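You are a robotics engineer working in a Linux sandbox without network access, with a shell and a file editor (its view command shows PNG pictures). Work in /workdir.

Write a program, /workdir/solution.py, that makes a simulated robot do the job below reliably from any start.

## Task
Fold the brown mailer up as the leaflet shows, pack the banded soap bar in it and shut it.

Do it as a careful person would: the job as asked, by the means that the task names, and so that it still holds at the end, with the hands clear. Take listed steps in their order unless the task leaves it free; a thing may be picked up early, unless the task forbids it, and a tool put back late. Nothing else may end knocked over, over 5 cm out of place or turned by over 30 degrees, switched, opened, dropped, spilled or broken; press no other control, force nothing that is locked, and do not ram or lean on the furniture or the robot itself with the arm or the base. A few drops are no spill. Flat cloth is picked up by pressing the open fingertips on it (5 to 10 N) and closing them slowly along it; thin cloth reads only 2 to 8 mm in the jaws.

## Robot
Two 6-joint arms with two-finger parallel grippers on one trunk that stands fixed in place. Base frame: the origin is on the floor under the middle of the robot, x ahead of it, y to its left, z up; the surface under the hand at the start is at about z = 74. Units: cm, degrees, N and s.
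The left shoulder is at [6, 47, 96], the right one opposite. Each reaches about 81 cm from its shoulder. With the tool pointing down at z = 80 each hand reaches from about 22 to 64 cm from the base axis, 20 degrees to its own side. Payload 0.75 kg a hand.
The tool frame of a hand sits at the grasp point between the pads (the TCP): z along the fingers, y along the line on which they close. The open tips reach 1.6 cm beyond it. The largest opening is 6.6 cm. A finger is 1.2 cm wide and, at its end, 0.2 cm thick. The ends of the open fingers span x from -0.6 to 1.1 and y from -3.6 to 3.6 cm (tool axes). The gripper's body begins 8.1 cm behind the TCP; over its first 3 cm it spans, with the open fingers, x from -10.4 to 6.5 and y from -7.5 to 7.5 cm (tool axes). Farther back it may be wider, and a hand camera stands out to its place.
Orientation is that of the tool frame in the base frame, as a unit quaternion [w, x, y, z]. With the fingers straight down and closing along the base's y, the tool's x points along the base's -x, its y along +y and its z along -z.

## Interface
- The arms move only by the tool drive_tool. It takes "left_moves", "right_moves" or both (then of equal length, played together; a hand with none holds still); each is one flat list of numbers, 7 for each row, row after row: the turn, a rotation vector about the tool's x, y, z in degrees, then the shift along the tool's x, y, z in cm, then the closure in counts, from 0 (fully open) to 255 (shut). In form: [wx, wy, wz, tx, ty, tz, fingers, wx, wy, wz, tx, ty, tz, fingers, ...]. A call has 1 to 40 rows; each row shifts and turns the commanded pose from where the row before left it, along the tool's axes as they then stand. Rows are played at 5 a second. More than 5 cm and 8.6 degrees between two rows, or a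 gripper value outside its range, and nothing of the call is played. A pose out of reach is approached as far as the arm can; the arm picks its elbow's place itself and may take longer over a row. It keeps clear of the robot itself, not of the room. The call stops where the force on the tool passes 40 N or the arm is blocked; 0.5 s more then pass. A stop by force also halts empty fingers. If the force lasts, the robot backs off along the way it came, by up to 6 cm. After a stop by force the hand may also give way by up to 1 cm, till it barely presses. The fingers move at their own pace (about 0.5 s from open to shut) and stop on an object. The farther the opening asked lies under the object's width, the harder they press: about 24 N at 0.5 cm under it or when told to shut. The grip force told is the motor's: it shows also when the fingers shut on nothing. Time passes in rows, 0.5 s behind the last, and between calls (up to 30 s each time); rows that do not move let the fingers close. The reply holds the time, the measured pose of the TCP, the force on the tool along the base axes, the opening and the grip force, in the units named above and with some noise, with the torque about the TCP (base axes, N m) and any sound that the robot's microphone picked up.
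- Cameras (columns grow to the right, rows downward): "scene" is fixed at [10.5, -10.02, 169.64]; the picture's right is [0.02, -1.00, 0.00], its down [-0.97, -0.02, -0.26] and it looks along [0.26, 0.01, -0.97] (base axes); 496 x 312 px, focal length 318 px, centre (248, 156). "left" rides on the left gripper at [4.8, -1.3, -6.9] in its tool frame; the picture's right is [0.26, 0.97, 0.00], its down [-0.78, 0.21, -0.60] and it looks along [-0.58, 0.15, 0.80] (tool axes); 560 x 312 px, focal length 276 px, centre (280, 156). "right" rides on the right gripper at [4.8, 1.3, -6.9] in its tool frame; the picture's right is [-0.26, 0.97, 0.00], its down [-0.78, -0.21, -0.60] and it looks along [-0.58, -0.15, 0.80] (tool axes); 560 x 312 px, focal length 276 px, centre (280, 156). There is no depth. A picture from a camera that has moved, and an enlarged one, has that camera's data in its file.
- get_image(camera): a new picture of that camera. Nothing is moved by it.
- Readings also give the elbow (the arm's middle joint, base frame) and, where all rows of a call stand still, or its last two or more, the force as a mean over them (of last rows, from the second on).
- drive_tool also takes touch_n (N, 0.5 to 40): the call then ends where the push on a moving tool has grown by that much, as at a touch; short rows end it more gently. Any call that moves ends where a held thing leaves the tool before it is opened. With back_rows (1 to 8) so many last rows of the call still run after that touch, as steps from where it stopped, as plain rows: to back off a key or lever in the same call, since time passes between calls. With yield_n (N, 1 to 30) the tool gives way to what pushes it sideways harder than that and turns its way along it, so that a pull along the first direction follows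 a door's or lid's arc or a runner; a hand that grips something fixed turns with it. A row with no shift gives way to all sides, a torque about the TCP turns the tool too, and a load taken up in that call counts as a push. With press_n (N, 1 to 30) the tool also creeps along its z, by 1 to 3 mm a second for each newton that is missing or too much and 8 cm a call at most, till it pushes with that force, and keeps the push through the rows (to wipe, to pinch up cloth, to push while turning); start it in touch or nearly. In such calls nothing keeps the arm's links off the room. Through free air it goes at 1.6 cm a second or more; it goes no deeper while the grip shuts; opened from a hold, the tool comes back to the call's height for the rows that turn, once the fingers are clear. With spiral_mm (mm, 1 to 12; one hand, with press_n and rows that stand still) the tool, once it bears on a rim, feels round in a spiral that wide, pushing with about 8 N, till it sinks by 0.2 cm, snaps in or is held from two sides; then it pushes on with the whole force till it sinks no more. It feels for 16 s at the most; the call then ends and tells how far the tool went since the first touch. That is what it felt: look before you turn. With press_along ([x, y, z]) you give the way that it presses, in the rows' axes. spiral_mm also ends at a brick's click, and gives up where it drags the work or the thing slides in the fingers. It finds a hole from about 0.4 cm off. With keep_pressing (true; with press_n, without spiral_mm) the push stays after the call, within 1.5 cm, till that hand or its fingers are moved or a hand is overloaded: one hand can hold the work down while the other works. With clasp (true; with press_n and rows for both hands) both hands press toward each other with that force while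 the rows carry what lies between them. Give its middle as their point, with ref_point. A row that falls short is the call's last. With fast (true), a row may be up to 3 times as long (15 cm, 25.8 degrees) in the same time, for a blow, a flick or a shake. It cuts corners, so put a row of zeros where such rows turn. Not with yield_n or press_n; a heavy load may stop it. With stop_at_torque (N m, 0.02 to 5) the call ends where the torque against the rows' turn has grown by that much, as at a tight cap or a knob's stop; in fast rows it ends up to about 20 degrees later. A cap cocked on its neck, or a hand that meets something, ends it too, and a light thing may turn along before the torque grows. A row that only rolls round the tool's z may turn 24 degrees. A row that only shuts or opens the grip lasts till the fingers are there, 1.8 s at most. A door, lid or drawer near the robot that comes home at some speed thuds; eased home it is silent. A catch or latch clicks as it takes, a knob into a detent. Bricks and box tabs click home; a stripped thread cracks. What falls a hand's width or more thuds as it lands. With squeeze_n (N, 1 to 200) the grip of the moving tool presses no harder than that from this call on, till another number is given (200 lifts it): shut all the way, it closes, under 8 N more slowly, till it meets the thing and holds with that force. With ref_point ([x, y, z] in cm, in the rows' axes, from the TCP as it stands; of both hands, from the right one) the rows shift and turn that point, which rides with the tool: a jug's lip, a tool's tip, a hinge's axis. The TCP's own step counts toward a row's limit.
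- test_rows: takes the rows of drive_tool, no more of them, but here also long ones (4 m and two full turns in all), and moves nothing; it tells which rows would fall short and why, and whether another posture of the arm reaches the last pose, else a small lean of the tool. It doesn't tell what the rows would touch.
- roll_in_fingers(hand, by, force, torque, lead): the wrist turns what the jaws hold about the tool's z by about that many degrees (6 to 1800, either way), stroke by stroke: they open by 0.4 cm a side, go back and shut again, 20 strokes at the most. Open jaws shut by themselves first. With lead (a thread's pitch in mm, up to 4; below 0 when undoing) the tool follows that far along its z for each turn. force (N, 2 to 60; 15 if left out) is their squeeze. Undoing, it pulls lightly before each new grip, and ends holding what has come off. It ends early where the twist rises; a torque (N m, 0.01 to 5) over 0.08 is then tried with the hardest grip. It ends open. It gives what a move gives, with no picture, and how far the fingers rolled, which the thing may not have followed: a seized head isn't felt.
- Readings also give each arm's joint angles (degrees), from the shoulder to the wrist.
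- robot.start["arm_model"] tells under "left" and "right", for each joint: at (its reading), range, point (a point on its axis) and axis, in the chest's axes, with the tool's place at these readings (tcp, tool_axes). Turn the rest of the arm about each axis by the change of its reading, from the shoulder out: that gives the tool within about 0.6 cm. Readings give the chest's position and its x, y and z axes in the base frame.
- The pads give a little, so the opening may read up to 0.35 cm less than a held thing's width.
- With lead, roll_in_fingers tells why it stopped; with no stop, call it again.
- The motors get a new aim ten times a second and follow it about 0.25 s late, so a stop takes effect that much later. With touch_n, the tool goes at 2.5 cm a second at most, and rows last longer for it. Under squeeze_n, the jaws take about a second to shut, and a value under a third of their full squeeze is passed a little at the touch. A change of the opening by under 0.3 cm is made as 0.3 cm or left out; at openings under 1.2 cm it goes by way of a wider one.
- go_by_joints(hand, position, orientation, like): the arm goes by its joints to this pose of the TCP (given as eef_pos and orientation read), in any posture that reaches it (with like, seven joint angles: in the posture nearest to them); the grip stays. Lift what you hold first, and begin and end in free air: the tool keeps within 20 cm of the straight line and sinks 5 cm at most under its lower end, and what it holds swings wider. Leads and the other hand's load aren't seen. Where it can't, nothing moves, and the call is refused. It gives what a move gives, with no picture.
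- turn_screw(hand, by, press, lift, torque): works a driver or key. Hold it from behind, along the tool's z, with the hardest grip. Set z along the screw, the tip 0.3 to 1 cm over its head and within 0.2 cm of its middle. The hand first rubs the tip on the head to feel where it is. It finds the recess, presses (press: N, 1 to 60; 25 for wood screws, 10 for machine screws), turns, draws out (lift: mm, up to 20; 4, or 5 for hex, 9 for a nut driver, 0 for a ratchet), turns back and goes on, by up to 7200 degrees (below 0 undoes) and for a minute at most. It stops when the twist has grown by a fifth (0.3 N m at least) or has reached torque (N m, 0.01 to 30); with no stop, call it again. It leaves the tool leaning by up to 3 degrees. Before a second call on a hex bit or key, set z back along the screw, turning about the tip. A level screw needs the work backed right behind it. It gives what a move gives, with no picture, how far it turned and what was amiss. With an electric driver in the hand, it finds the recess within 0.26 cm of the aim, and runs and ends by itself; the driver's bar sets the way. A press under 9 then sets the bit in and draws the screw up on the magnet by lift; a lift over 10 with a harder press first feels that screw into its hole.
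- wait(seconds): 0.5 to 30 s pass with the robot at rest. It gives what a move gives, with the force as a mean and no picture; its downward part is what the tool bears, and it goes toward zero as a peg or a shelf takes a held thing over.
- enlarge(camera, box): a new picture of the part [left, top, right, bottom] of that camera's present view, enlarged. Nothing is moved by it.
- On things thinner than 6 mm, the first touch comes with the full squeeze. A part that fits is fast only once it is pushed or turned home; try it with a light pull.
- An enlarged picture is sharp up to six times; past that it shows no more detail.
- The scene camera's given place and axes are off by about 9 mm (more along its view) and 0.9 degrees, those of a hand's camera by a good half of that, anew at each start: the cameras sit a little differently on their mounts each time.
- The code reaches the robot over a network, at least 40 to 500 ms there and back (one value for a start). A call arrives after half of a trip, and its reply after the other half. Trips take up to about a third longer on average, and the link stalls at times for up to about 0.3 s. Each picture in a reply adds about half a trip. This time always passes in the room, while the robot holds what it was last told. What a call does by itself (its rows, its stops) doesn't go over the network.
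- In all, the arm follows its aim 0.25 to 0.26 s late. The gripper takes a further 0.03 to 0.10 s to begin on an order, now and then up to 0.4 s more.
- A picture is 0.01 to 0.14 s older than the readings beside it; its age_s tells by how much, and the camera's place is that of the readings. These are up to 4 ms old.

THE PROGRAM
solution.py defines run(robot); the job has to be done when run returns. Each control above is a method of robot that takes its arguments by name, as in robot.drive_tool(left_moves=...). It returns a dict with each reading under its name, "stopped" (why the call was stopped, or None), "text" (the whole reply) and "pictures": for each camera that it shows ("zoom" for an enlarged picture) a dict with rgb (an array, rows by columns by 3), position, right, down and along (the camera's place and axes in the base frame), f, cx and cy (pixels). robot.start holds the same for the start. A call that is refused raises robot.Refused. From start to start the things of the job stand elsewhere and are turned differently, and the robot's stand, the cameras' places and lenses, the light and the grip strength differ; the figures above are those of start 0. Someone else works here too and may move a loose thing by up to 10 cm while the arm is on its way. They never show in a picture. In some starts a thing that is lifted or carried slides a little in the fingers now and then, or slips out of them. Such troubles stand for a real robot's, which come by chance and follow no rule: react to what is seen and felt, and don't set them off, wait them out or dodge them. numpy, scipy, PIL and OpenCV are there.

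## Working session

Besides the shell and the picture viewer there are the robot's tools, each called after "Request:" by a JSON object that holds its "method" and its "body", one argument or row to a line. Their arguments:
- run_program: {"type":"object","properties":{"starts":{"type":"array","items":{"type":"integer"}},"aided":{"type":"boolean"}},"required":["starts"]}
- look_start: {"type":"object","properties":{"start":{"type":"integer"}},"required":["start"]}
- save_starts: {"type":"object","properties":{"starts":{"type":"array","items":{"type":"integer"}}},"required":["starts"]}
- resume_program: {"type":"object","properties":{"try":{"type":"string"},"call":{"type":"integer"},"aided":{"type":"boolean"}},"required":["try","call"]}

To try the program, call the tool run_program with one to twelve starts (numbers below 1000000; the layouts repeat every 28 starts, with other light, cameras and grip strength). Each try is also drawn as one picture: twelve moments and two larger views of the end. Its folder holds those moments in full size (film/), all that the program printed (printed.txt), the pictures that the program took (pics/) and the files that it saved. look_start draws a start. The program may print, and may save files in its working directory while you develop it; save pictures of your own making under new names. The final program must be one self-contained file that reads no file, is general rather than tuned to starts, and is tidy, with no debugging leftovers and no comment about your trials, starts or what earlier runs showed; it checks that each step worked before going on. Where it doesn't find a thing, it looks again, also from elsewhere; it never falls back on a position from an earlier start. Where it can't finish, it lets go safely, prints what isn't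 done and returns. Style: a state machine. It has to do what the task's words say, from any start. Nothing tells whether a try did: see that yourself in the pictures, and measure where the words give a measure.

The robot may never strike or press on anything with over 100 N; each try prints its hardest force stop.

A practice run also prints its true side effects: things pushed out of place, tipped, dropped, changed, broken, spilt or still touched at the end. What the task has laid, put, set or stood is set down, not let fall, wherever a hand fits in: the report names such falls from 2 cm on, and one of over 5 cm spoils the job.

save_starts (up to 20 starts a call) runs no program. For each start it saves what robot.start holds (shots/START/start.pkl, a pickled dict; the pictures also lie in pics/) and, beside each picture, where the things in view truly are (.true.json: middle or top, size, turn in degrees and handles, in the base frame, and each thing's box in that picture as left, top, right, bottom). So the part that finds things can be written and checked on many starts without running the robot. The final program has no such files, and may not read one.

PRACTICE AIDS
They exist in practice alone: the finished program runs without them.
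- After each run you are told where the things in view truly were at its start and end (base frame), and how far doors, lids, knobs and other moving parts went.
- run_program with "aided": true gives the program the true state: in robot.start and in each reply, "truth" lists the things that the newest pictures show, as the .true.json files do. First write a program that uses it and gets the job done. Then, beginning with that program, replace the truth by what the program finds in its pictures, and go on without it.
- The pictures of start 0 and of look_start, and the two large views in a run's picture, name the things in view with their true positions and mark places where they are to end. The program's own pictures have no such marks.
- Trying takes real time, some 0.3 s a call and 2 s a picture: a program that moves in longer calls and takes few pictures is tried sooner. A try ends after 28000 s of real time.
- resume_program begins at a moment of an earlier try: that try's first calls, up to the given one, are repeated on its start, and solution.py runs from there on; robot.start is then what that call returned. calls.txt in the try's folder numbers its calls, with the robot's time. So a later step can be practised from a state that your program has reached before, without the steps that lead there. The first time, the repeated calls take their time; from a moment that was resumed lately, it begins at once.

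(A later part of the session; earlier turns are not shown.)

```bash
cd /workdir; sed -n 1,420p dev/task.py
```

```text
# ---------------------------------------------------------------- handling the mailer

OTHER = {"left": "right", "right": "left"}


class Work:
    """Hands, eyes and mailer, and the moves that all steps share."""

    def __init__(self, robot):
        self.robot, self.hands = robot, Hands(robot)
        self.eyes, self.box = Eyes(robot, self.hands), None
        self.views, self.loose, self.taken = [], False, None

    def on(self, panel, folds, spot, R, grip=None, **more):
        """Aim at a spot of the blank, with these creases folded so far."""
        return Aim(self.box.point(*spot, panel, folds), R, grip, **more)

    def held(self, name, tilt, bearing, roll):
        """Axes of a hand whose fingers lean by `tilt` toward the lid (bearing 0) or the mailer's far side (90)."""
        return rz(self.box.yaw) @ slanted(name, tilt, bearing, roll)

    def poke(self, panel, folds, spot, R, force=0.0, gap=0.0, finger=0, face=1):
        """Aim that puts a fingertip on the outside (face 1) or inside (-1) of a panel."""
        inward = face * self.box.frame(panel, folds)[0][:, 2]
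        corner = np.clip(4 * R.T @ inward, -1, 1) * (0.6, 0.2, 0)
        return self.on(panel, folds, (*spot, CARD * (face < 0)), R, closure(gap), at=finger_tip(finger, gap) + corner, push=force * inward)

    def park(self, stance=WATCH):
        self.hands.travel({name: self.eyes.stance(name, stance, vec(35, 7 * s, TABLE), 35.5) for name, s in SIDE.items()})

    def look(self, *parts):
        """Take the hands away and find the mailer again, these parts newly folded."""
        for stance, reach, swing in ((LOW if self.box.folds["lid"] > 80 else WATCH, 12, 24), ((15, 40, 40), 16, 60), ((5, 90, 90), 16, 180)):
            self.park(stance)
            self.views = self.eyes.views(self.box)
            box, fit = track(self.box, self.views, parts, reach, swing)
            self.seen(box, fit, parts)  #DEV
            if fit > 0.65:
                self.box, self.loose = box, True
                return
        raise Lost("the mailer is not seen standing on the table")

    def confirm(self):
        """Before the first touch after a look: is the mailer still where it was seen?"""
        if self.loose:
            box, fit = track(self.box, self.eyes.views(self.box), reach=11, swing=12)
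            self.say("   confirm", box.place - self.box.place, round(fit, 2))  #DEV
            if fit > 0.5 and (np.abs(box.place - self.box.place) > (1.0, 1.0, 4.0)).any():
                raise Trouble("the mailer has been moved")
            self.loose = False

    def approach(self, aims, back=6.0, near=1.0, side=0.0):
        """Bring hands from afar to just short of their aims, along the fingers."""
        self.hands.travel({name: aim.but(side - back * aim.R[:, 2] + 2 * UP) for name, aim in aims.items()})
        self.hands.move({name: aim.but(-near * aim.R[:, 2]) for name, aim in aims.items()}, step=1.5)
        self.hands.settle(*aims)
        self.confirm()

    def withdraw(self, *names, back=6.0, up=2.0):
        ways = {}
        for name in names:
            aim = self.hands[name].aim.but(push=(0, 0, 0))
            ways[name] = [aim.but(-0.6 * aim.R[:, 2]), aim.but(-back * aim.R[:, 2] + up * UP)]
        self.hands.move(ways, step=1.5)

    def let_go(self, name, gap=3.0, back=5.0):
        aim = self.hands[name].aim.but(push=(0, 0, 0))
        self.hands.move({name: [aim, aim.but(grip=closure(gap))]}, free=False, dwell=2)
        self.withdraw(name, back=back)

    def hold(self, name, aim, force=20.0, side=0.0):
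        """Hold the mailer down with shut fingertips."""
        self.approach({name: aim}, side=side)
        self.hands.move({name: [aim, aim.but(push=(0, 0, -force))]}, step=0.5, free=False)

    def hold_floor(self, name, x, y, R):
        """With the lid up, the hand comes from the front, so that it nudges the lid back and does not land on its edge."""
        self.hold(name, Aim(self.box.point(x, y, CARD), R, SHUT), side=self.box.way(-3.2 * (self.box.folds["back"] > 80), 0, 0))

    def hold_left_wall(self):
        """Hold the tray down with both fingers laid across its left wall; lightly, or their tips would sink into it."""
        R = self.held("left", 71, 90, 90)
        self.hold("left", Aim(self.box.point(-1.0, 8.45, 5.85), R, closure(5.2), at=TIP - (0.6 * np.sign(R[2, 0]), 0, 0)), 12)

    def leave_left_wall(self):
        aim = self.hands["left"].aim.but(push=(0, 0, 0))
        self.hands.move({"left": [aim, aim.but(0.5 * UP), aim.but(self.box.way(0, 6, 3))]}, step=1.5)

    def together(self, name, way, step=1.0, brace=0.85):
        """Move a hand that works on the mailer, while the hand that holds it down pushes back."""
        holder = self.hands[OTHER[name]].aim
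        braced = [holder.but(push=holder.push * UP - brace * aim.push * (1, 1, 0)) for aim in way]
        self.hands.move({name: way, OTHER[name]: braced}, step=step, free=False)

    def shut_on_card(self, name, aim):
        self.hands.move({name: aim}, step=0.8, free=False, dwell=3)
        if not 0.05 < self.hands[name].gap < 0.6:
            raise Trouble(f"the {name} hand did not get hold of the card")

    def pinch_front(self, name, y, slant=0.0, camera=1, depth=3.0):
        """Take the standing front wall by its faces at `y`, the hand slanting out to its own side."""
        box, upright = self.box, {"front": 89}
        axes = box.frame("front", upright)[0]
        R = tool_axes(axes @ vec(cos(slant), -SIDE[name] * sin(slant), 0), axes @ vec(0, camera * SIDE[name], 0))
        pinch = self.on("front", upright, (depth - 10.6, y, CARD / 2), R, SHUT)
        self.approach({name: pinch.but(box.way(-3.5 * cos(box.folds["front"]), 0, 0), grip=closure(4.5))}, near=0.0)
        self.shut_on_card(name, pinch)
        return pinch

    def tip_up(self, name, pinch, pivots, angle):
        """Tip the mailer about two of its corners; gives the way back."""
        first, second = (self.box.point(*corner, 0) for corner in pivots)
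        way = []
        for share in np.linspace(0, 1, 4):
            swing = turn(unit(second - first) * angle * share)
            way.append(pinch.but(point=first + swing @ (pinch.point - first) + 0.4 * share * UP, R=swing @ pinch.R))
        self.hands.move({name: way}, step=0.6, free=False, dwell=2)
        return way[::-1]

    def drag(self, place):
        """Press a fingertip of each hand on the flat blank and draw it to a place."""
        box, hands = self.box, self.hands
        halfway = vec(*place[:2], box.yaw + 0.3 * (place[2] - box.yaw))
        spots, axes = {}, {}
        for name, s in SIDE.items():
            spots[name] = min(((x, 10.5 * s, CARD) for x in (-3.5, 0, 3.5, 7.5)), key=lambda spot: abs(box.point(*spot)[0] - 35))
            leans = [slanted(name, tilt, 80, 0) for tilt in (12, 22, 32, 42)]
            beyond = box.point(*spots[name]) + (1.5, -1.5 * s, 2)
            axes[name] = next((R for R in leans if hands[name].reaches(Aim(beyond, R))), leans[-1])

        def aims(where, force=0.0):
            return {name: Aim(Mailer(*where).point(*spots[name]), axes[name], SHUT, push=-force * UP) for name in HANDS}
        self.approach(aims(box.place))
        hands.move(aims(box.place), step=0.5, free=False)
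        way = [aims(where, 9) for where in [*np.linspace(box.place, halfway, 4), *np.linspace(halfway, place, 4)[1:]]]
        hands.move({name: [both[name] for both in way] for name in HANDS}, step=0.6, free=False, dwell=2)
        lead = dict.fromkeys(HANDS, np.zeros(3))
        for _ in range(4):
            short = {name: (aim.point - hands[name].where()) * (1, 1, 0) for name, aim in way[-1].items()}
            if max(map(np.linalg.norm, short.values())) < 0.3:
                break
            lead = {name: lead[name] + short[name] for name in HANDS}
            hands.move({name: aim.but(lead[name]) for name, aim in way[-1].items()}, step=0.6, free=False, dwell=2)
        hands.move(way[-1], free=False)
        self.box = Mailer(*place, box.folds)
        self.withdraw(*HANDS)

    def slide(self, name, place):
        """Slide the mailer over the table with the hand that holds it."""
        aim, box = self.hands[name].aim, self.box
        way = []
        for x, y, yaw in np.linspace(box.place, place, 5):
            R = rz(yaw - box.yaw)
            way.append(aim.but(point=vec(x, y, TABLE) + R @ (aim.point - box.centre), R=R @ aim.R))
        self.hands.move({name: way}, step=0.8, free=False)
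        self.box = Mailer(*place, box.folds)

    def site(self, place):
        """A working place, shifted sideways with the free part of the work top."""
        return place + vec(0, np.interp(self.eyes.edge - EDGE, (-7, 0, 5), (-5.6, 0, 2)), 0)

    def bring_to(self, place):
        """Move the mailer to where both hands can work on it, unless it is there."""
        overhung = self.box.folds["tuck"] > 30 and self.box.folds["lid"] > -15
        for slack in (1.0, 1.0, 1.5, 2.0):
            if (np.abs(self.box.place - place) < (slack + overhung) * vec(1.0, 1.6, 4.0)).all():
                return
            if self.box.folds["front"] < 45:
                self.drag(place)
            elif overhung:
                self.hold_left_wall()
                self.slide("left", place)
                self.leave_left_wall()
            else:
                name = "left" if self.box.centre[1] > -5 else "right"
                self.pinch_front(name, 3.0 * SIDE[name], 26, -1, 1.5 if self.box.locked("right outer") else 3.0)    # above the soap
                self.slide(name, place)
                self.let_go(name, back=8)
            self.look("front", "back")
        raise Trouble("the mailer does not stay where it is put")

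    def set_back(self):
        """Put the soap bar down where it was taken, if it is still in the hand."""
        taken, self.taken = self.taken, None
        if taken and self.hands["right"].gap > 2:
            height = max(self.hands["right"].where(TIP)[2] - taken.point[2], 0)
            self.hands.travel({"right": taken.but(height * UP)})
            self.hands.move({"right": taken}, step=1.0, free=False)

    def back_off(self):
        """After a step that went wrong: open both hands and draw them out along their fingers."""
        self.set_back()
        for name in HANDS:
            try:
                self.hands[name].rest()
                self.hands.move({name: self.hands[name].aim.but(grip=OPEN)}, free=False, dwell=3, squeeze_n=200)
                if self.hands[name].where(TIP)[2] < TABLE + 21:
                    self.withdraw(name, back=7, up=3)
            except Trouble as trouble:
                print(f"while backing off: {trouble}")
        self.park()
        self.hands.agree(*HANDS)


# ---------------------------------------------------------------- the steps

# Where the mailer lies (x, y, heading) while the walls go up, for the right side wall, and for packing
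FOLDING, TURNED, PACKING = vec(35.4, 1.0, 10.0), vec(35.5, 2.5, -12.0), vec(32.3, -2.0, 0.0)
# How the hand is held while it turns an ear: (ear's angle, lean, bearing, roll)
EAR_HANDS = {
    "left back ear": ((-20, 42, 105, -120), (20, 42, 92, -135), (90, 46, 90, -180), (138, 50, 88, -192)),
    "right back ear": ((-20, 46, 80, 60), (90, 46, 75, 60), (140, 48, 70, 62)),
    "left front ear": ((-20, 14, 100, -180), (138, 18, 100, -180)),
    "right front ear": ((-20, 14, 50, -80), (90, 15, 75, -90), (140, 20, 95, -90)),
}
# Where and how the other hand holds the floor down meanwhile: (x, y, lean, bearing, roll)
EAR_HOLDS = {"left": (-0.8, 3.6, 15, 75, -180), "right": (-1.0, -2.5, 20, 52, -90)}
# Folds from which on an ear counts as folded in, and a wing as turned far enough to be crimped
EAR_IN, WING_TURNED = {"front": 45, "back": 65}, 38


def spring_back(peak):
    """The angle that a crease keeps after it was folded so far."""
    return 0.62 * peak - 5.5 * np.sign(peak)


class Job(Work):
    """The leaflet's steps. Card springs back, so each crease is folded well past where it is to stay."""

    def survey(self):
        """Find the flat blank, and learn from it where the hands and cameras truly are."""
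        eyes, hands = self.eyes, self.hands
        aside = {name: Aim((32, 2 + 30 * s, 94), DOWN, OPEN) for name, s in SIDE.items()}

        def blank(view, guess=Mailer(35, -4, 0), swing=180):
            return follow(search(guess, [view], 21, swing, 1.5), [view])[0]
        hands.travel(aside)
        view = eyes.scene_view(vec(38, -5, TABLE), 32)
        box = before = blank(view)
        if not locate_camera(view, box):
            self.park()
            box = blank(eyes.hand_view("left"))
            hands.travel(aside)
            before = blank(eyes.scene_view(box.point(5, 0, 0), 23), box, 12)
        sightings = {}
        for name in HANDS:
            sightings[name] = eyes.sightings(name, box)
            hands.travel({name: aside[name]})
            view = eyes.scene_view(box.point(5, 0, 0), 23)
            again = blank(view, before, 36)
            self.say("   survey", box.place, before.place, again.place, len(sightings[name]))  #DEV
            if len(sightings[name]) < 7:
                raise Trouble("the flat blank was not seen well enough")
            if np.linalg.norm(again.centre - before.centre) > 1.0:
                raise Trouble("the blank has been moved")
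        box = eyes.calibrate(box, sightings)
        self.say("   calibrated", box.place, [len(sightings[name]) for name in HANDS])  #DEV
        if locate_camera(view, box):
            eyes.scene.pose = view.pose
        self.box = box
        self.anchor()  #DEV
        self.park()
        eyes.edge = table_edge(eyes.views(box))
        self.say("   edge", eyes.edge)  #DEV

    # -- front and back walls

    def pad(self, along, camera):
        """Axes of an open hand whose outer pad faces the front wall's edge, and which finger that is."""
        out = self.box.way(-1, 0, 0)
        edge = cross(out, UP) * camera
        R = turn(4 * cross(UP, out)) @ tool_axes(-UP * cos(along) - edge * sin(along), edge)
        return R, int(np.sign(R[:, 1] @ out))

    def lift_front(self):
        """Seat a pad on the table against the front wall's edge, and lift the edge by friction."""
        box, top = self.box, 44
        R, finger = self.pad(0, -1)

        def aim(angle, off=0.0, force=0.0, up=0.0):
            axes = box.frame("front", {"front": angle})[0]
            return self.on("front", {"front": angle}, (-10.6 - off, -2.3, 0), R, closure(5.0), at=finger_tip(finger, 5.0),
                           push=force * axes[:, 0] + up * axes[:, 2])
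        self.hold_behind_front(1.8, -2.2)
        self.approach({"right": aim(0, 0.5)})
        seat = [aim(0, 0.5), aim(0, 0.5, 0, -7), aim(0, 0, 0, -7), aim(0, 0, 4, -7), aim(0, 0, 8, -7), aim(0, 0, 8, -16), aim(0, 0, 12, -16)]
        self.together("right", seat, step=0.4, brace=1.15)
        lift = [aim(a, 0, np.interp(a, (25, 42), (12, 7)), 4.5) for a in np.linspace(2, top, 8)]
        self.together("right", [aim(0, 0, 12)] + lift, step=0.5, brace=1.15)
        self.note("pried", "right", "left")  #DEV
        self.together("right", [aim(top, 0, 4), aim(top), aim(top, 1.5)])
        box.folds["front"] = 30
        self.withdraw(*HANDS)

    def sweep_front(self, begin):
        """Push the lifted front wall over, with a pad behind its edge, and let it spring back."""
        box, hands = self.box, self.hands
        (R, finger), overlap = self.pad(15, -1), 1.1

        def aim(angle, off=0.0, load=0.0):
            gap, axes = np.interp(angle, (30, 100), (5.0, 2.5)), box.frame("front", {"front": angle})[0]
            result = self.on("front", {"front": angle}, (-10.6 + (angle > 90) * overlap, -4.5, 0), R, closure(gap), at=finger_tip(finger, gap))
            result.point += box.way(-off, 0, 0) - (angle <= 90) * overlap * UP
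            result.point[2] = max(result.point[2], TABLE + 0.35)
            result.push = load * (5 * axes[:, 2] + np.interp(angle, (20, 50), (6.0, 1.5)) * axes[:, 0])
            return result
        clear = aim(begin, 1.5)
        if np.linalg.norm(hands["right"].where() - clear.point) > 8:
            hands.travel({"right": clear.but((overlap + 3) * UP)})
        hands.move({"right": [clear.but((overlap + 1) * UP), clear]}, step=1.5)
        self.together("right", [aim(begin), aim(begin + 1, 0, 1)] + [aim(a, 0, 1) for a in np.linspace(begin + 8, 143, 9)], step=1.5)
        self.robot.wait(seconds=3)
        self.note("swept", "right")  #DEV
        self.together("right", [aim(a) for a in np.linspace(138, 76, 5)] + [aim(76, 1.5), aim(76, 1.5).but((overlap + 2) * UP)], step=2.5)
        box.folds["front"] = 76

    def hold_behind_front(self, x, y):
        self.hold_floor("left", x, y, self.box.axes(lean(-20, -28), (-0.5, -0.87, 0)))

    def fold_front(self):
        self.hold_behind_front(3.4, -1.0)
        self.sweep_front(min(self.box.folds["front"] - 2, 60))
        self.withdraw(*HANDS)

    def hold_right_flap(self):
        self.hold_floor("right", -2, -13.9, self.held("right", 35, 90, 0))

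    def raise_back(self):
        """Tip the blank by its front wall, slip a finger under the lid and lift the back wall with it."""
        box, hands = self.box, self.hands

        def fork(angle, load=0.0):
            folds = {"back": min(angle, 140), "lid": min(angle / 3, 10) * load + max(angle - 140, 0)}
            R = rz(np.interp(angle, (12, 27, 100), (19, 10, -20))) @ self.held("left", 54, 90, np.interp(angle, (12, 27), (28, 18)))
            edge = np.interp(angle, (50, 90), (1, 0))
            return self.on("tuck", folds, (22.8, 5 + 2.3 * edge, 0), R, OPEN, at=finger_tip(1) + vec(0.7 * (1 - edge), 0, -2.5 * edge),
                           push=load * 1.6 * box.frame("lid", folds)[0][:, 2])
        flat, begin = box.folds["back"] < 10, max(box.folds["back"] - 4, 8.2)
        under = fork(begin)
        hands.travel({"left": under.but(box.way(0, 4.5, 5))})
        hands.move({"left": under.but(box.way(0, 4.5, 0))})
        hands.settle("left")
        if flat:
            lower = self.tip_up("right", self.pinch_front("right", 5.5, 16), ((4.6, -20.4), (24.5, -7.0)), 10)
            hands.move({"left": under}, step=1.5)
            hands.move({"right": lower}, step=0.8, free=False)
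            self.let_go("right")
            self.hold_floor("right", -1.0, 1.0, box.axes(lean(5, 12), (0, -1, 0)))
            self.together("left", [fork(a, 1) for a in np.linspace(10, 62, 6)], step=1.5)
            self.together("left", [fork(a) for a in np.linspace(55, 26, 4)], step=2.5)
            self.withdraw("right", back=7)
            self.note("half", "left")  #DEV
        self.hold_right_flap()
        if not flat:
            hands.move({"left": under}, step=1.5)
        self.together("left", [fork(a, 1) for a in np.linspace(32 if flat else begin + 6, 80, 5)], step=1.5)
        self.together("left", [fork(a, 1) for a in np.linspace(90, 143, 6)], step=1.5)
        self.robot.wait(seconds=3)
        self.note("143", "left")  #DEV
        self.together("left", [fork(a) for a in np.linspace(135, 70, 6)], step=2.5)
        box.folds.update(back=77, lid=4)
        self.withdraw(*HANDS)

    def crease_back(self):
        """Lay the back wall over and press it down, so that it stays upright."""
        box, hands = self.box, self.hands
        self.hold_right_flap()

        def aim(angle, x, force=0.0, bend=2.0):
            R = self.held("left", np.interp(angle, (95, 136), (42, 16)), np.interp(angle, (95, 136), (99, 110)), 0)
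            return self.poke("back" if x < 10.65 else "lid", {"back": angle, "lid": bend}, (x, 1.5), R, force)
        behind = aim(min(box.folds["back"] - 14, 62), 21.5)
        hands.travel({"left": [behind.but(box.way(0, 14, 5)), behind.but(4 * UP)]})
        hands.move({"left": behind})
        over = [aim(a, 21.5, 1.5, 6) for a in np.linspace(80, 136, 6)]
        self.together("left", over + [aim(138, 17, 2, 6), aim(139, 13, 3, 4), aim(140, 9.5, 5)], step=1.5)
        press = aim(151, 9.5, 10.5)
        self.together("left", [press.but(push=press.push * (0.6, 0.6, 1.1))], step=0.5)
        self.robot.wait(seconds=10)
        self.note("pressed", "left")  #DEV
        way = [aim(140, 9.5), aim(136, 13), aim(132, 17), aim(128, 21.5)] + [aim(a, 21.5) for a in np.linspace(115, 75, 4)]
        self.together("left", way, step=2.5)
        hands.move({"left": way[-1].but(box.way(1, 0, 6))})
        box.folds.update({"back": 88, "left back ear": -20, "right back ear": -20})
        self.withdraw("right")

    # -- ears and side walls

    def fold_ear(self, name, panel):
        table = np.array(EAR_HANDS[panel], float)
        spot = (7.4 if "back" in panel else -7.4, 12.1 * SIDE[name])

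        def aim(angle, force=0.0):
            R = self.held(name, *(np.interp(angle, table[:, 0], table[:, i]) for i in (1, 2, 3)))
            return self.poke(panel, {panel: angle}, spot, R, force)
        begin = min(self.box.folds[panel], 0)
        clear = 1.8 if "back" in panel else -0.8 - 4 * cos(self.box.folds["front"])    # the wall leans out over the ear
        self.approach({name: aim(begin - 19).but(self.box.way(clear, 0, 0))}, near=0.0)
        self.together(name, [aim(a, 1.8) for a in np.linspace(begin, 142, 12)], step=0.8)
        self.robot.wait(seconds=3)
        self.note(panel, name)  #DEV
        self.together(name, [aim(a) for a in np.linspace(128, 60, 5)], step=1.5)
        self.box.folds[panel] = 82
        self.withdraw(name)

    def fold_ears(self, name):
        box, other = self.box, OTHER[name]
        x, y, *stance = EAR_HOLDS[other]
        self.hold_floor(other, x, y, self.held(other, *stance))
        back, front = f"{name} back ear", f"{name} front ear"
        if box.folds[back] < EAR_IN["back"]:
            self.fold_ear(name, back)
        if box.folds[front] < EAR_IN["front"]:
            self.hands.travel({name: Aim(box.point(-3, 20 * SIDE[name], 14), self.held(name, *EAR_HANDS[front][0][1:]))})
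            self.fold_ear(name, front)
        self.withdraw(other)

    def right_back_wall(self, name):
```

```bash
cd /workdir; sed -n 420,832p dev/task.py
```

```text
    def right_back_wall(self, name):
        """Push the lid from behind till it is upright: short of that the ear stands too high, past it the wing is in the way."""
        box, hands, s = self.box, self.hands, SIDE[name]
        R = self.held(name, 45, 100, 0)

        def aim(angle, force=0.0):
            return self.poke("lid", {"back": angle, "lid": 2}, (19.5, 5 * s), R, force)
        hands.travel({name: aim(60).but(box.way(0, 11 * s, 2))})
        hands.move({name: aim(60)})
        self.together(name, [aim(78, 1), aim(90, 1)], step=1.2)
        self.together(name, [aim(75)], step=1.2)
        hands.move({name: aim(72).but(box.way(0, 11 * s, 2))})
        self.note("left it", name)  #DEV
        box.folds["back"] = 87

    def hold_front(self, name):
        """Keep the front wall upright and the mailer down; gives the aim of the pinch."""
        pinch = self.pinch_front(name, 3.0 * SIDE[name], 26, -1)
        self.hands.move({name: pinch.but(push=(0, 0, -14))}, free=False)
        return pinch

    def raise_side(self, name):
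        """Tip the mailer, slip a finger under the side flap and lift the outer wall."""
        box, hands, other, s = self.box, self.hands, OTHER[name], SIDE[name]

        def fork(angle, load=0.0):
            bend = min(angle / 4, 12) * load
            folds, R = side_folds(name, angle, bend, bend), self.held(name, np.interp(angle, (20, 90), (55, 42)), 95, 0)
            finger, edge = int(np.sign(R[:, 1] @ box.way(0, s, 0))), np.interp(angle, (25, 50), (1, 0))
            return self.on(f"{name} inner", folds, (-1, s * (18.4 + 2 * edge), 0), R, OPEN, at=finger_tip(finger) - 2.5 * edge * UP,
                           push=load * 1.8 * box.frame(f"{name} inner", folds)[0][:, 2])
        pinch, under = self.pinch_front(other, -3.0 * s, 26, -1), fork(25)
        hands.travel({name: under.but(box.way(0, 3.5 * s, 6))})
        hands.move({name: under.but(box.way(0, 3.5 * s, 0))})
        hands.settle(name)
        pivot = 8.97 if box.folds[f"{other} outer"] > 45 else 20.4
        rise = 6.6 - box.point(0, 20.4 * s, 0, f"{name} inner")[2] + TABLE
        lower = self.tip_up(other, pinch, ((-4.6 * s, -pivot * s), (4.6 * s, -pivot * s)), np.degrees(max(rise, 0) / (20.4 + pivot)))
        hands.move({name: under}, step=1.5)
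        self.note("under", name, other)  #DEV
        hands.move({other: lower + [pinch.but(push=(0, 0, -20))]}, step=0.8, free=False)
        self.together(name, [fork(a, 1) for a in np.linspace(25, 93, 7)], step=1.2)
        self.robot.wait(seconds=2)
        self.note("raised", name)  #DEV
        self.together(name, [fork(a) for a in np.linspace(85, 42, 4)], step=2.5)
        box.folds.update(side_folds(name, 50, 5, 3))
        self.withdraw(name, back=5, up=0)
        self.let_go(other, back=8)

    def roll_side(self, name):
        """Push the inner wall over the ears with one finger, till the open jaws stand astride the whole wall."""
        box, hands, s = self.box, self.hands, SIDE[name]

        def axes(tilt):
            early = np.interp(tilt, (12, 18), (0, 1))
            R = box.axes(lean(8 - 7 * early, -s * tilt), (1, 0.2 * s * early, 0))
            return R, int(np.sign(R[:, 1] @ box.way(0, s, 0)))

        def inner(angle, curl, tilt, force, y=19.2):
            (R, finger), x = axes(tilt), np.interp(curl, (80, 135), (-3.0, -1.1))    # at first the camera has to pass in front of the lid
            return self.poke(f"{name} inner", side_folds(name, angle, curl / 2, curl / 2), (x, y * s), R, force, FULL_GAP, -finger)

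        def outer(angle, x, y, tilt, gap):
            R, finger = axes(tilt)
            return self.poke(f"{name} outer", {f"{name} outer": angle}, (x, y * s), R, 2, gap, finger)
        raised, curled = min(box.folds[f"{name} outer"], 65), box.folds[f"{name} top"] + box.folds[f"{name} inner"]
        if curled < 75:
            y = np.interp(curled, (35, 60), (19.2, 17.6))
            way = [inner(raised, curled, 20, 1, y), inner((raised + 88) / 2, curled + 5, 20, 1.5, y), inner(88, curled + 15, 18, 2, y)]
            later = (96, 35, 14), (95, 55, 10), (92, 80, 6), (91, 100, 3), (90, 120, 0), (90, 140, 0)
            way += [inner(angle, curl, tilt, 3) for angle, curl, tilt in later if curl > curled + 15]
        else:                                                                        # it was rolled before, and has sprung open
            way = [outer(angle, -3.0, 13.9, 22, FULL_GAP) for angle in np.linspace(raised, 91, 4)]
            way += [outer(91, -3.0, 13.9, 22, 4.4), outer(91, -2.0, 13.0, 0, 4.2), outer(90, -1.1, 11.4, 0, 3.0)]
        behind = way[0].but(box.way(0, 3.0 * s, 0) + 0.5 * UP, push=(0, 0, 0))
        hands.travel({name: behind.but(box.way(0, 2 * s, 6))})
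        hands.move({name: behind})
        self.together(name, way, step=0.8)
        self.note("rolled", name)  #DEV

    def latch_side(self, name):
        """Squeeze the wall flat, lifting the tab over the floor, then draw the tab down till it clicks into its slot."""
        box, hands, arm = self.box, self.hands, self.hands[name]
        squeeze = Aim(box.point(-1.1, 8.5 * SIDE[name], 2.6), box.axes(lean(8, 0), (1, 0, 0)), SHUT)
        hands.clicks = 0
        for _ in range(4):
            hands.move({name: squeeze.but(-0.4 * UP, grip=closure(2.0))}, step=0.4, free=False, squeeze_n=200)
            hands.move({name: squeeze}, free=False, dwell=5)
            self.note("squeezed", name)  #DEV
            if arm.gap < 0.55:
                raise Trouble(f"the {name} wall is not between the fingers")
            if arm.gap > 1.1:
                hands.move({name: squeeze.but(0.3 * UP, push=5 * UP)}, step=0.3, free=False, dwell=3)
                hands.move({name: squeeze}, step=0.3, free=False)
                self.note("lifted", name)  #DEV
            hands.move({name: squeeze}, free=False, dwell=3, squeeze_n=11)
            for depth in (0.8, 1.4):
                if arm.gap < 1.3 and not hands.clicks:
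                    hands.move({name: squeeze.but(-depth * UP, push=-12 * depth * UP)}, step=0.3, free=False, dwell=2)
            hands.move({name: Aim(arm.where(TIP), squeeze.R, SHUT)}, free=False, squeeze_n=200)
            self.note("latched", name)  #DEV
            if hands.clicks:
                box.folds.update(locked_folds(name))
                return
        raise Trouble(f"the {name} tab did not click")

    def fold_side(self, name):
        box, other = self.box, OTHER[name]
        self.hold_front(other)
        if not box.locked(f"{other} outer"):
            self.right_back_wall(name)
        self.roll_side(name)
        self.latch_side(name)
        self.let_go(other, back=8)
        if name == "left":
            self.slide(name, self.site(TURNED))
        self.let_go(name, gap=4.0, back=8)

    # -- packing

    def open_lid(self):
        """Push the lid back, so that it stays out of the way."""
        box, hands, peak = self.box, self.hands, -80

        def aim(angle, force=0.0):
            R = self.held("right", np.interp(-angle, (0, 60), (55, 45)), 5, 0)
            return self.poke("lid", {"lid": angle}, (19.6, -3.5), R, force, face=-1)
        pinch = self.pinch_front("left", 3.0, 26, -1)
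        if (np.abs(box.place - self.site(PACKING)) > (0.5, 0.5, 2.0)).any():
            self.slide("left", self.site(PACKING))
            box, pinch = self.box, hands["left"].aim
        hands.move({"left": pinch.but(push=(0, 0, -14))}, free=False)
        before = aim(20)
        hands.travel({"right": before.but(-8 * before.R[:, 2])})
        hands.move({"right": before})
        self.together("right", [aim(a, 1.5) for a in np.linspace(0, peak, 7)], step=1.2)
        self.robot.wait(seconds=3)
        self.note("opened", "right")  #DEV
        self.together("right", [aim(a) for a in np.linspace(peak + 10, -15, 4)], step=2.5)
        box.folds["lid"] = spring_back(peak)
        self.withdraw("right")
        self.let_go("left", back=8)

    def sight_soap(self):
        """Find the soap bar from afar, then look at it closely from above."""
        hands, eyes = self.hands, self.eyes
        soap = find_soap([eyes.scene_view(vec(38, -18, TABLE), 26)]) or find_soap(self.views[:1])
        places = [soap.centre] if soap else []
        for target in places + [vec(x, y, TABLE) for x, y in ((32, -27), (46, -27), (46, -15), (28, -15))]:
            for _ in range(3):
                hands.travel({"right": eyes.stance("right", (8, 45, 0), target + 2 * UP, 27)})
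                soap = find_soap([eyes.hand_view("right")])
                self.say("   soap", soap, self.soap())  #DEV
                if not soap:
                    break
                if soap.miss < 0.25 and np.linalg.norm(soap.centre - target) < 3:
                    return soap
                target = soap.centre
        raise Trouble("the soap bar is not in sight")

    def take_soap(self, soap):
        hands = self.hands
        take = Aim(soap.centre + 1.1 * UP, rz(soap.yaw) @ DOWN, closure(soap.size[1] + 1.1))
        hands.travel({"right": take.but(11 * UP)})
        hands.move({"right": take.but((soap.size[2] + 0.2) * UP)}, step=1.5)
        hands.settle("right")
        if not soap_in_place(soap, self.eyes.hand_view("right")):
            raise Trouble("the soap bar has been moved")
        hands.move({"right": take}, step=0.8)
        self.taken = take.but(grip=SHUT)
        hands.move({"right": self.taken}, free=False, dwell=6, squeeze_n=14)
        self.carry_soap(soap, [self.taken.but(1.5 * UP)], step=0.8)

    def carry_soap(self, soap, way, **options):
        self.hands.move({"right": way}, **options)
        self.say("   gap", self.hands["right"].gap)  #DEV
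        if abs(self.hands["right"].gap - soap.size[1]) > 0.5:
            raise Trouble("the soap bar is not between the fingers")

    def pack_soap(self):
        """Carry the soap bar low to the tray, lift it over the side wall and set it down on the floor."""
        box, hands = self.box, self.hands
        soap = self.sight_soap()
        self.take_soap(soap)
        put = Aim(box.point(0, 0, CARD + 1.1), rz(box.yaw + 90) @ DOWN, SHUT)
        beside = put.but(box.way(-1, -21, 1.3))
        self.carry_soap(soap, [beside.but(R=self.taken.R), beside])
        self.loose = True
        self.confirm()
        self.carry_soap(soap, [put.but(box.way(-1, -17.5, 3)), put.but(box.way(-1, -16, 7.2)), put.but(box.way(-1, -5, 7.2)), put.but(6.8 * UP)], step=1.5)
        hands.settle("right")
        self.carry_soap(soap, [put.but(0.8 * UP)], step=1.0)
        hands.move({"right": put.but(push=(0, 0, -4))}, step=0.3, free=False)
        self.note("down", "right")  #DEV
        self.taken = None
        hands.move({"right": put.but(grip=closure(5.7))}, free=False, dwell=3, squeeze_n=200)
        hands.move({"right": [put.but(6.5 * UP, grip=None), put.but(box.way(-1, -22, 9), grip=None)]}, step=1.5)

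    # -- the lid

    def flap_grip(self, name, panel, angle, grip=SHUT):
        """Aim of a hand that holds the tuck flap or a wing by its faces."""
        s, folds = SIDE[name], {panel: angle}
        spot, slant, camera = ((23.0, 3.8 * s), 60, 1) if panel == "tuck" else ((14.8, 9.7 * s), 63, -1)
        axes = self.box.frame(panel, folds)[0]
        R = tool_axes(axes @ vec(-cos(slant), -s * sin(slant), 0), axes @ vec(camera, 0, 0))
        return self.on(panel, folds, (*spot, CARD / 2), R, grip)

    def take_flap(self, name, panel):
        angle = self.box.folds[panel]
        self.approach({name: self.flap_grip(name, panel, angle, closure(5.0))}, near=0.0)
        self.shut_on_card(name, self.flap_grip(name, panel, angle))

    def twist(self, name, panel, peak):
        """Turn a held flap about its crease, and ease it back."""
        box, hands, rest = self.box, self.hands, spring_back(peak) - 2
        hands.move({name: [self.flap_grip(name, panel, a) for a in np.linspace(box.folds[panel], peak, 12)]}, step=1.2, free=False)
        self.robot.wait(seconds=3)
        self.note("twisted", name)  #DEV
        hands.move({name: [self.flap_grip(name, panel, a) for a in np.linspace(peak, rest, 5)]}, step=2.0, free=False)
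        box.folds[panel] = rest

    def crimp(self, name):
        """Push a half-folded wing over with one finger, squeeze it onto the lid and let it spring back."""
        box, hands, s, panel = self.box, self.hands, SIDE[name], f"{name} wing"
        lid, lever = box.frame("lid")[0], 3.1
        R = tool_axes(lid @ vec(-sin(18), -s * cos(18), 0), -lid[:, 0])
        finger = int(np.sign(R[:, 1] @ lid[:, 2]))

        def aim(angle, force=0.0):
            gap = lever * sin(max(angle, 90)) + np.interp(angle, (95, 115), (1.5, 0.5))
            return self.poke(panel, {panel: angle}, (15.2, s * (7.72 + lever)), R, 0, gap, finger).but(push=-force * s * lid[:, 1])

        def jaws(gap):
            return self.on("lid", {}, (15.2, s * (7.72 - lever), gap / 2), R, closure(gap))
        begin = min(box.folds[panel], 60)
        self.approach({name: aim(begin - 25)}, back=2.5, near=0.0)
        hands.move({name: [aim(a, 4) for a in np.linspace(begin, 130, 7)]}, step=0.8, free=False)
        hands.move({name: [aim(150, 2), jaws(1.1)]}, step=0.8, free=False)
        self.robot.wait(seconds=3)
        self.note("crimped", name)  #DEV
        hands.move({name: [jaws(4.5), jaws(FULL_GAP).but(-0.5 * lid[:, 2])]}, step=0.5, free=False)
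        box.folds[panel] = 94
        self.withdraw(name, back=7, up=0)

    def fold_tuck(self):
        """The tuck flap stays short of square, so that it springs against the front wall and keeps the lid shut."""
        self.take_flap("left", "left wing")
        self.take_flap("right", "tuck")
        self.twist("right", "tuck", 120)
        self.let_go("right")
        self.let_go("left")

    def turn_wings(self):
        for name in HANDS:
            self.take_flap(name, f"{name} wing")
        for name in HANDS:
            if self.box.folds[f"{name} wing"] < WING_TURNED:
                self.twist(name, f"{name} wing", 100)
        for name in HANDS:
            self.let_go(name)

    def fold_wing(self, name):
        other = OTHER[name]
        self.take_flap(other, f"{other} wing")
        self.crimp(name)
        self.let_go(other, back=7)

    def lower_lid(self):
        """Push the lid over from behind, so that it comes to rest leaning forward."""
        box, hands = self.box, self.hands

        def aim(lid, force=0.0):
            R = self.held("right", np.interp(lid, (-40, 50), (55, 40)), np.interp(lid, (-40, 50), (108, 100)), 0)
            return self.poke("lid", {"lid": lid}, (18.8, -2.5), R, force)
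        self.hold_left_wall()
        begin = box.folds["lid"]
        hands.travel({"right": aim(begin - 14).but(box.way(0, -11, 1))})
        hands.move({"right": aim(begin - 14)}, step=1.5)
        hands.move({"right": [aim(a, 1.2) for a in np.linspace(begin, 60, 9)]}, step=1.2, free=False)
        self.robot.wait(seconds=2)
        self.note("lowered", "right", "left")  #DEV
        hands.move({"right": [aim(a) for a in (45, 30, 12)]}, step=1.5, free=False)
        box.folds["lid"] = 24
        hands.move({"right": aim(12).but(6 * UP)})
        self.leave_left_wall()

    def astride(self, lid, tuck=None, front=3.2, force=0.0, drive=0.0, tilt=0.0):
        """Aim of the right hand with one fingertip on the lid and the other on the tuck flap, or open if `tuck` is None."""
        box, folds = self.box, {"lid": lid, "tuck": tuck or 180 - lid}
        rear, sideways = box.point(17.9, 1.5, 0, "lid", folds), box.way(0, 1, 0)
        across = rear - box.point(20.6 + front, 1.5, 0, "tuck", folds) if tuck else FULL_GAP * box.way(cos(tilt), 0, sin(tilt))
        gap, R = np.linalg.norm(across), tool_axes(cos(20) * cross(sideways, unit(across)) + sin(20) * sideways, -sideways)
        return Aim(rear, R, closure(gap), at=finger_tip(int(np.sign(R[:, 1] @ across)), gap) - (0.5, 0, 0),
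                   push=force * box.frame("lid", folds)[0][:, 2] + box.way(drive, 0, 0))

    def shut_lid(self):
        """Pinch the tuck flap in while the lid comes down, till it is behind the front wall; then press the lid home."""
        box, hands = self.box, self.hands
        self.hold_left_wall()
        lid, tuck = min(box.folds["lid"] + 5, 42), box.folds["tuck"]
        self.approach({"right": self.astride(lid, tuck)}, back=3.0)
        hands.move({"right": [self.astride(lid, tuck), self.astride(42, tuck + 6, force=2)]}, step=0.5, free=False)
        way = np.linspace((44, tuck + 14, 1.0), (54, 113, 3.4), 5)
        hands.move({"right": [self.astride(a, t, force=2, drive=drive) for a, t, drive in way]}, step=0.5, free=False, dwell=2)
        self.note("tucked", "right")  #DEV
        way = (58, 3.2), (63, 3.0), (68, 2.5), (72, 2.0)
        hands.move({"right": [self.astride(a, 113, front, force=2, drive=3) for a, front in way]}, step=0.5, free=False)
        hands.move({"right": self.astride(74, force=3)}, step=0.5, free=False)
        self.note("74", "right", "left")  #DEV
        hands.move({"right": [self.astride(80, force=4), self.astride(90, force=5, tilt=-5), self.astride(90, force=9, tilt=-5)]}, step=0.5, free=False)
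        self.leave_left_wall()
        hands.move({"right": self.astride(90, force=16, tilt=-5)}, free=False)
        self.robot.wait(seconds=3)
        self.note("pressed", "right")  #DEV
        box.folds.update(lid=91, tuck=88)
        self.withdraw("right")
        self.robot.wait(seconds=5)


# ---------------------------------------------------------------- the state machine

State = namedtuple("State", "task place act parts done needs", defaults=[()])
TRIES = 5


def folded(**ranges):
    """Test that these panels' folds lie within their ranges."""
    return lambda job: all(low <= job.box.folds[panel.replace("_", " ")] <= high for panel, (low, high) in ranges.items())


def ears_state(side):
    ears = {f"{side} {wall} ear": (least, 130) for wall, least in EAR_IN.items()}
    return State(f"fold the {side} ears in", FOLDING, lambda job: job.fold_ears(side), ["front", "back", *ears], folded(**ears))


def side_states(side, place):
    def raised(job):
        outer, top, inner = (job.box.folds[panel] for panel in side_folds(side, *LOCKED))
        return outer + 0.3 * (top + inner) > 30
    return [State(f"raise the {side} wall", place, lambda job: job.raise_side(side), [side, "front"], raised, [f"fold the {side} ears in"]),
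            State(f"roll the {side} wall in", place, lambda job: job.fold_side(side), [side, "front", "back"],
                  lambda job: job.box.locked(f"{side} outer"), [f"raise the {side} wall"])]


def wing_state(side):
    return State(f"fold the {side} wing", PACKING, lambda job: job.fold_wing(side), ["lid", f"{side} wing"],
                 folded(**{f"{side} wing": (82, 120)}), ["turn the wings in"])


STATES = {state.task: state for state in (
    State("find the flat mailer", None, Job.survey, [], lambda job: True),
    State("lift the front wall", FOLDING, Job.lift_front, ["front"], folded(front=(17, 110))),
    State("fold the front wall up", FOLDING, Job.fold_front, ["front"], folded(front=(62, 110)), ["lift the front wall"]),
    State("raise the back wall", FOLDING, Job.raise_back, ["front", "back", "lid"], folded(back=(60, 110))),
    State("crease the back wall", FOLDING, Job.crease_back, ["back", "lid", "left back ear", "right back ear"],
          folded(back=(78, 110)), ["raise the back wall"]),
    ears_state("left"),
    ears_state("right"),
    *side_states("left", FOLDING),
    *side_states("right", TURNED),
    State("open the lid wide", None, Job.open_lid, ["lid"], folded(lid=(-60, -33))),
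    State("pack the soap bar", PACKING, Job.pack_soap, ["lid"], lambda job: soap_inside(job.box, job.views)),
    State("fold the tuck flap", PACKING, Job.fold_tuck, ["lid", "tuck"], folded(tuck=(52, 90))),
    State("turn the wings in", PACKING, Job.turn_wings, ["lid", "left wing", "right wing"],
          folded(left_wing=(WING_TURNED, 120), right_wing=(WING_TURNED, 120))),
    wing_state("right"),
    wing_state("left"),
    State("bring the lid forward", PACKING, Job.lower_lid, ["lid"], folded(lid=(10, 120))),
    State("shut the lid", PACKING, Job.shut_lid, ["lid", "tuck"], folded(lid=(85, 120)), ["bring the lid forward"]),
)}


def attempt(job, state):
    """One go at a state: put the mailer in place, act, look; tells whether the state's work is seen done."""
    try:
        if state.place is not None:
            job.bring_to(job.site(state.place))
        state.act(job)
        job.look(*state.parts)
    except (Trouble, job.robot.Refused) as trouble:
        print(f"{state.task}: {trouble}")
        job.say("TROUBLE", state.task, trouble)  #DEV
        job.note("trouble", force=True)  #DEV
        job.back_off()
        if not job.box:
            return False
        job.look(*state.parts)
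    return state.done(job)


def work_through(job, agenda):
    """Take the states in turn. One that fails is tried again, after those before it whose work has come undone."""
    tries = Counter()
    while agenda and tries[agenda[0]] < TRIES:
        state = STATES[agenda[0]]
        job.begin(state.task, tries[state.task])  #DEV
        tries[state.task] += 1
        if attempt(job, state):
            del agenda[0]
        else:
            agenda[:0] = [task for task in state.needs if not STATES[task].done(job)]


def run(robot):
    job, agenda = Job(robot), list(STATES)
    try:
        work_through(job, agenda)
    except (Lost, Trouble, robot.Refused) as trouble:
        print(trouble)
        with suppress(Trouble, robot.Refused):
            job.back_off()
    print("not done: " + ", ".join(agenda) if agenda else "the soap bar is packed and the mailer is shut")
```

```bash
cd /workdir; for s in 3 4 6; do echo "--- $s"; grep -n -B3 -A4 "held thing" runs/097_start$s/out.txt | cut -c1-330 | head -30; done; cat res.py
```

```text
--- 3
51-   confirm [-0.07 -0.11 -0.08] 0.89
52-  .26 left it l miss [ 0.   0.  -0.3] F [ 6 -1 -4] gap 0.0 | [-0.2  0.   0.3]  back=89 front=88 Lbe=84 Lfe=85 lid=4 Rbe=66 Rfe=88
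53-  .27 rolled l miss [-0.3 -0.1 -0.1] F [-1 -3  0] gap 6.44 | [-0.2  0.   0.3]  back=87 front=88 Lbe=89 Lfe=89 Li=39 Lo=89 Lt=98 lid=4 Rbe=66 Rfe=88
54:   !! 707.2 {'stopped': 'stopped in row 4 (left hand): the held thing left the tool; the commanded pose is now the measured one', 'stopped in row 4 (left hand)': 'the held thing left the tool; the commanded pose is now the measured one'}
55-  .28 squeezed l miss [ 0.1 -0.  -0. ] F [ 2 -2  6] gap 0.86 | [-0.1 -0.1  0.3]  back=87 front=88 Lbe=90 Lfe=90 Li=110 Lo=90 Lt=70 lid=4 Rbe=66 Rfe=88
56-   !! 714.1 {'heard': 'click'}
57-  .29 latched l miss [-0.  0.  0.] F [-4  8  9] gap 0.86 | [-0.1 -0.1  1.3]  back=88 front=88 lid=4 Rbe=66 Rfe=88
58-[30] look 734s [ 35.4   2.3 -10.7] fit 0.96 back=89 front=89 lid=4 Rbe=68 Rfe=96 | off [ 0.1  0.1 -0.3]  Rfe+9
--
110-== 18 shut the lid 
111-   confirm [-0.02 -0.03  0.05] 0.91
112-  .56 tucked r miss [0.1 0.2 0.3] F [-3 -1  0] gap 3.51 | [ 0.1 -0.1  1. ]  back=90 front=90 Lbe=89 Lfe=89 Li=84 Lo=90 Lt=95 Lw=93 lid=52 Rw=93 tuck=117
113:   !! 1320.2 {'stopped': 'stopped in row 8 (right hand): the held thing left the tool; the commanded pose is now the measured one', 'stopped in row 8 (right hand)': 'the held thing left the tool; the commanded pose is now the measured one'}
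114-  .57 74 r miss [ 0.1 -1.1 -1.9] F [5 6 2] gap 6.59 l miss [-0.1 -0.1 -0. ] F [-1  0  0] gap 5.3 | [ 0.1 -0.5  1. ]  front=89 Lbe=90 Lfe=89 Li=84 Lo=90 Lt=95 Lw=93 lid=89 Rw=93 tuck=90
115-  .58 pressed r miss [ 0.6 -0.7 -0.1] F [-3 -4 28] gap 6.55 | [0.3 0.  1. ]  back=91 front=89 Lfe=89 Li=84 Lo=90 Lt=95 Lw=93 lid=92 Rw=93 tuck=88
116-[59] look 1347s [32.4 -1.9  1.6] fit 0.81 back=89 front=89 Lw=100 lid=91 Rw=97 tuck=90 | off [ 0.1  0.  -0. ]  Lt-14
117-RESULT 19 1351s
--- 4
70-   confirm [-0.09 -0.09 -0.13] 0.98
71-  .35 left it l miss [ 0.1  0.1 -0.2] F [ 7 -1 -2] gap 0.0 | [-0.1  0.   1.4]  back=89 front=88 Lbe=85 Lfe=86 lid=5 Rbe=69 Rfe=86
72-  .36 rolled l miss [-0.2  0.2 -0.1] F [-3  1  2] gap 6.43 | [-0.1  0.   1.4]  back=88 front=88 Lbe=89 Lfe=89 Li=44 Lo=89 Lt=98 lid=5 Rbe=69 Rfe=86
73:   !! 938.3 {'stopped': 'stopped in row 4 (left hand): the held thing left the tool; the commanded pose is now the measured one', 'stopped in row 4 (left hand)': 'the held thing left the tool; the commanded pose is now the measured one'}
74-  .37 squeezed l miss [0.1 0.  0. ] F [ 0  1 -1] gap 0.84 | [-0.2  0.   2.4]  back=88 front=88 Lbe=90 Lfe=90 Li=110 Lo=90 Lt=70 lid=5 Rbe=69 Rfe=86
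75-   !! 945.6 {'heard': 'click'}
76-  .38 latched l miss [ 0. -0. -0.] F [ 2 -2  2] gap 0.84 | [-0.2  0.   2.4]  back=88 front=88 lid=5 Rbe=69 Rfe=86
77-[39] look 965s [ 35.1   3.  -11.8] fit 0.96 back=89 front=89 lid=5 Rbe=71 Rfe=94 | off [ 0.2  0.  -0. ]  Rfe+8
--- 6
60-   confirm [-0.03 -0.06 -0.04] 0.95
61-  .28 left it l miss [ 0.2 -0.2 -0. ] F [ 3 -2  0] gap 0.0 | [0.2 0.2 0.6]  back=89 front=88 Lbe=85 Lfe=86 lid=6 Rbe=68 Rfe=89
62-  .29 rolled l miss [-0.6  0.2 -0.4] F [-2  2 -1] gap 6.42 | [0.1 0.2 0.6]  back=89 front=88 Lbe=89 Lfe=89 Li=44 Lo=89 Lt=98 lid=6 Rbe=68 Rfe=89
63:   !! 937.4 {'stopped': 'stopped in row 4 (left hand): the held thing left the tool; the commanded pose is now the measured one', 'stopped in row 4 (left hand)': 'the held thing left the tool; the commanded pose is now the measured one'}
64-  .30 squeezed l miss [ 0.2 -0.1 -0.1] F [ 2 -4  2] gap 0.85 | [ 0.4 -0.1 -0.4] TILT 1 back=89 front=89 Lbe=90 Lfe=90 Li=110 Lo=90 Lt=70 lid=6 Rbe=68 Rfe=89
65-   !! 944.8 {'heard': 'click'}
66-  .31 latched l miss [ 0.  -0.1 -0. ] F [-9 14  5] gap 0.87 | [ 0.4 -0.1  0.6]  back=89 front=88 lid=6 Rbe=68 Rfe=89
67-[32] look 965s [ 35.5  -1.8 -11.8] fit 0.92 back=89 front=89 lid=6 Rbe=74 Rfe=95 | off [ 0.  -0.1  0.6]  Rfe+7 Rbe+6
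--
119-== 18 shut the lid 
120-   confirm [-0.01  0.06  0.03] 0.89
121-  .59 tucked r miss [-0.2 -0.1  0.1] F [-4  0 -2] gap 3.45 | [-0.2  0.2 -0.5]  back=91 front=90 Lbe=89 Lfe=89 Li=84 Lo=90 Lt=95 Lw=98 lid=52 Rw=94 tuck=121
122:   !! 1559.8 {'stopped': 'stopped in row 9 (right hand): the held thing left the tool; the commanded pose is now the measured one', 'stopped in row 9 (right hand)': 'the held thing left the tool; the commanded pose is now the measured one'}
123-  .60 74 r miss [ 0.1 -1.  -1. ] F [-1 -1  1] gap 6.6 l miss [-0.3  0.  -0.2] F [-2  0  2] gap 5.1 | [-0.7 -0.5  0.5]  back=91 front=90 Lbe=90 Lfe=89 Li=85 Lo=90 Lt=95 Lw=96 lid=80 Rw=94 tuck=98
124-  .61 pressed r miss [ 0.2 -0.8 -0.1] F [ 4  6 17] gap 6.59 | [-0.9 -0.2  0.5]  back=91 front=89 Lfe=89 Li=85 Lo=90 Lt=95 Lw=96 lid=92 Rw=94 tuck=88
125-[62] look 1588s [32.1 -6.3  0.1] fit 0.88 back=89 front=89 Lw=97 lid=90 Rw=97 tuck=90 | off [0.2 0.  0.5]  
126-RESULT 19 1592s
#!/usr/bin/env python3
"""res.py [RUN]: retries, troubles and result of each start of a run"""
import sys,glob,re,os
runs=sorted(glob.glob('/workdir/runs/*')); n=sys.argv[1] if len(sys.argv)>1 else os.path.basename(runs[-1])[:3]
for d in sorted(glob.glob(f'/workdir/runs/{n}*')):
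    print('#',os.path.basename(d))
    if not os.path.exists(d+'/out.txt'): print(open(d+'/printed.txt').read()); continue
    L=open(d+'/out.txt').read().splitlines(); last=''
    for i,l in enumerate(L):
        if l.startswith('['): last=l
        if '(try' in l: print('   ',last[:170]); print(l)
        elif l.startswith(('TROUBLE','END','   calibrated')) or ('!!' in l and 'click' not in l): print(l[:170])
        elif l.startswith('RESULT'): print('   ',last[:170]); print(l)
```

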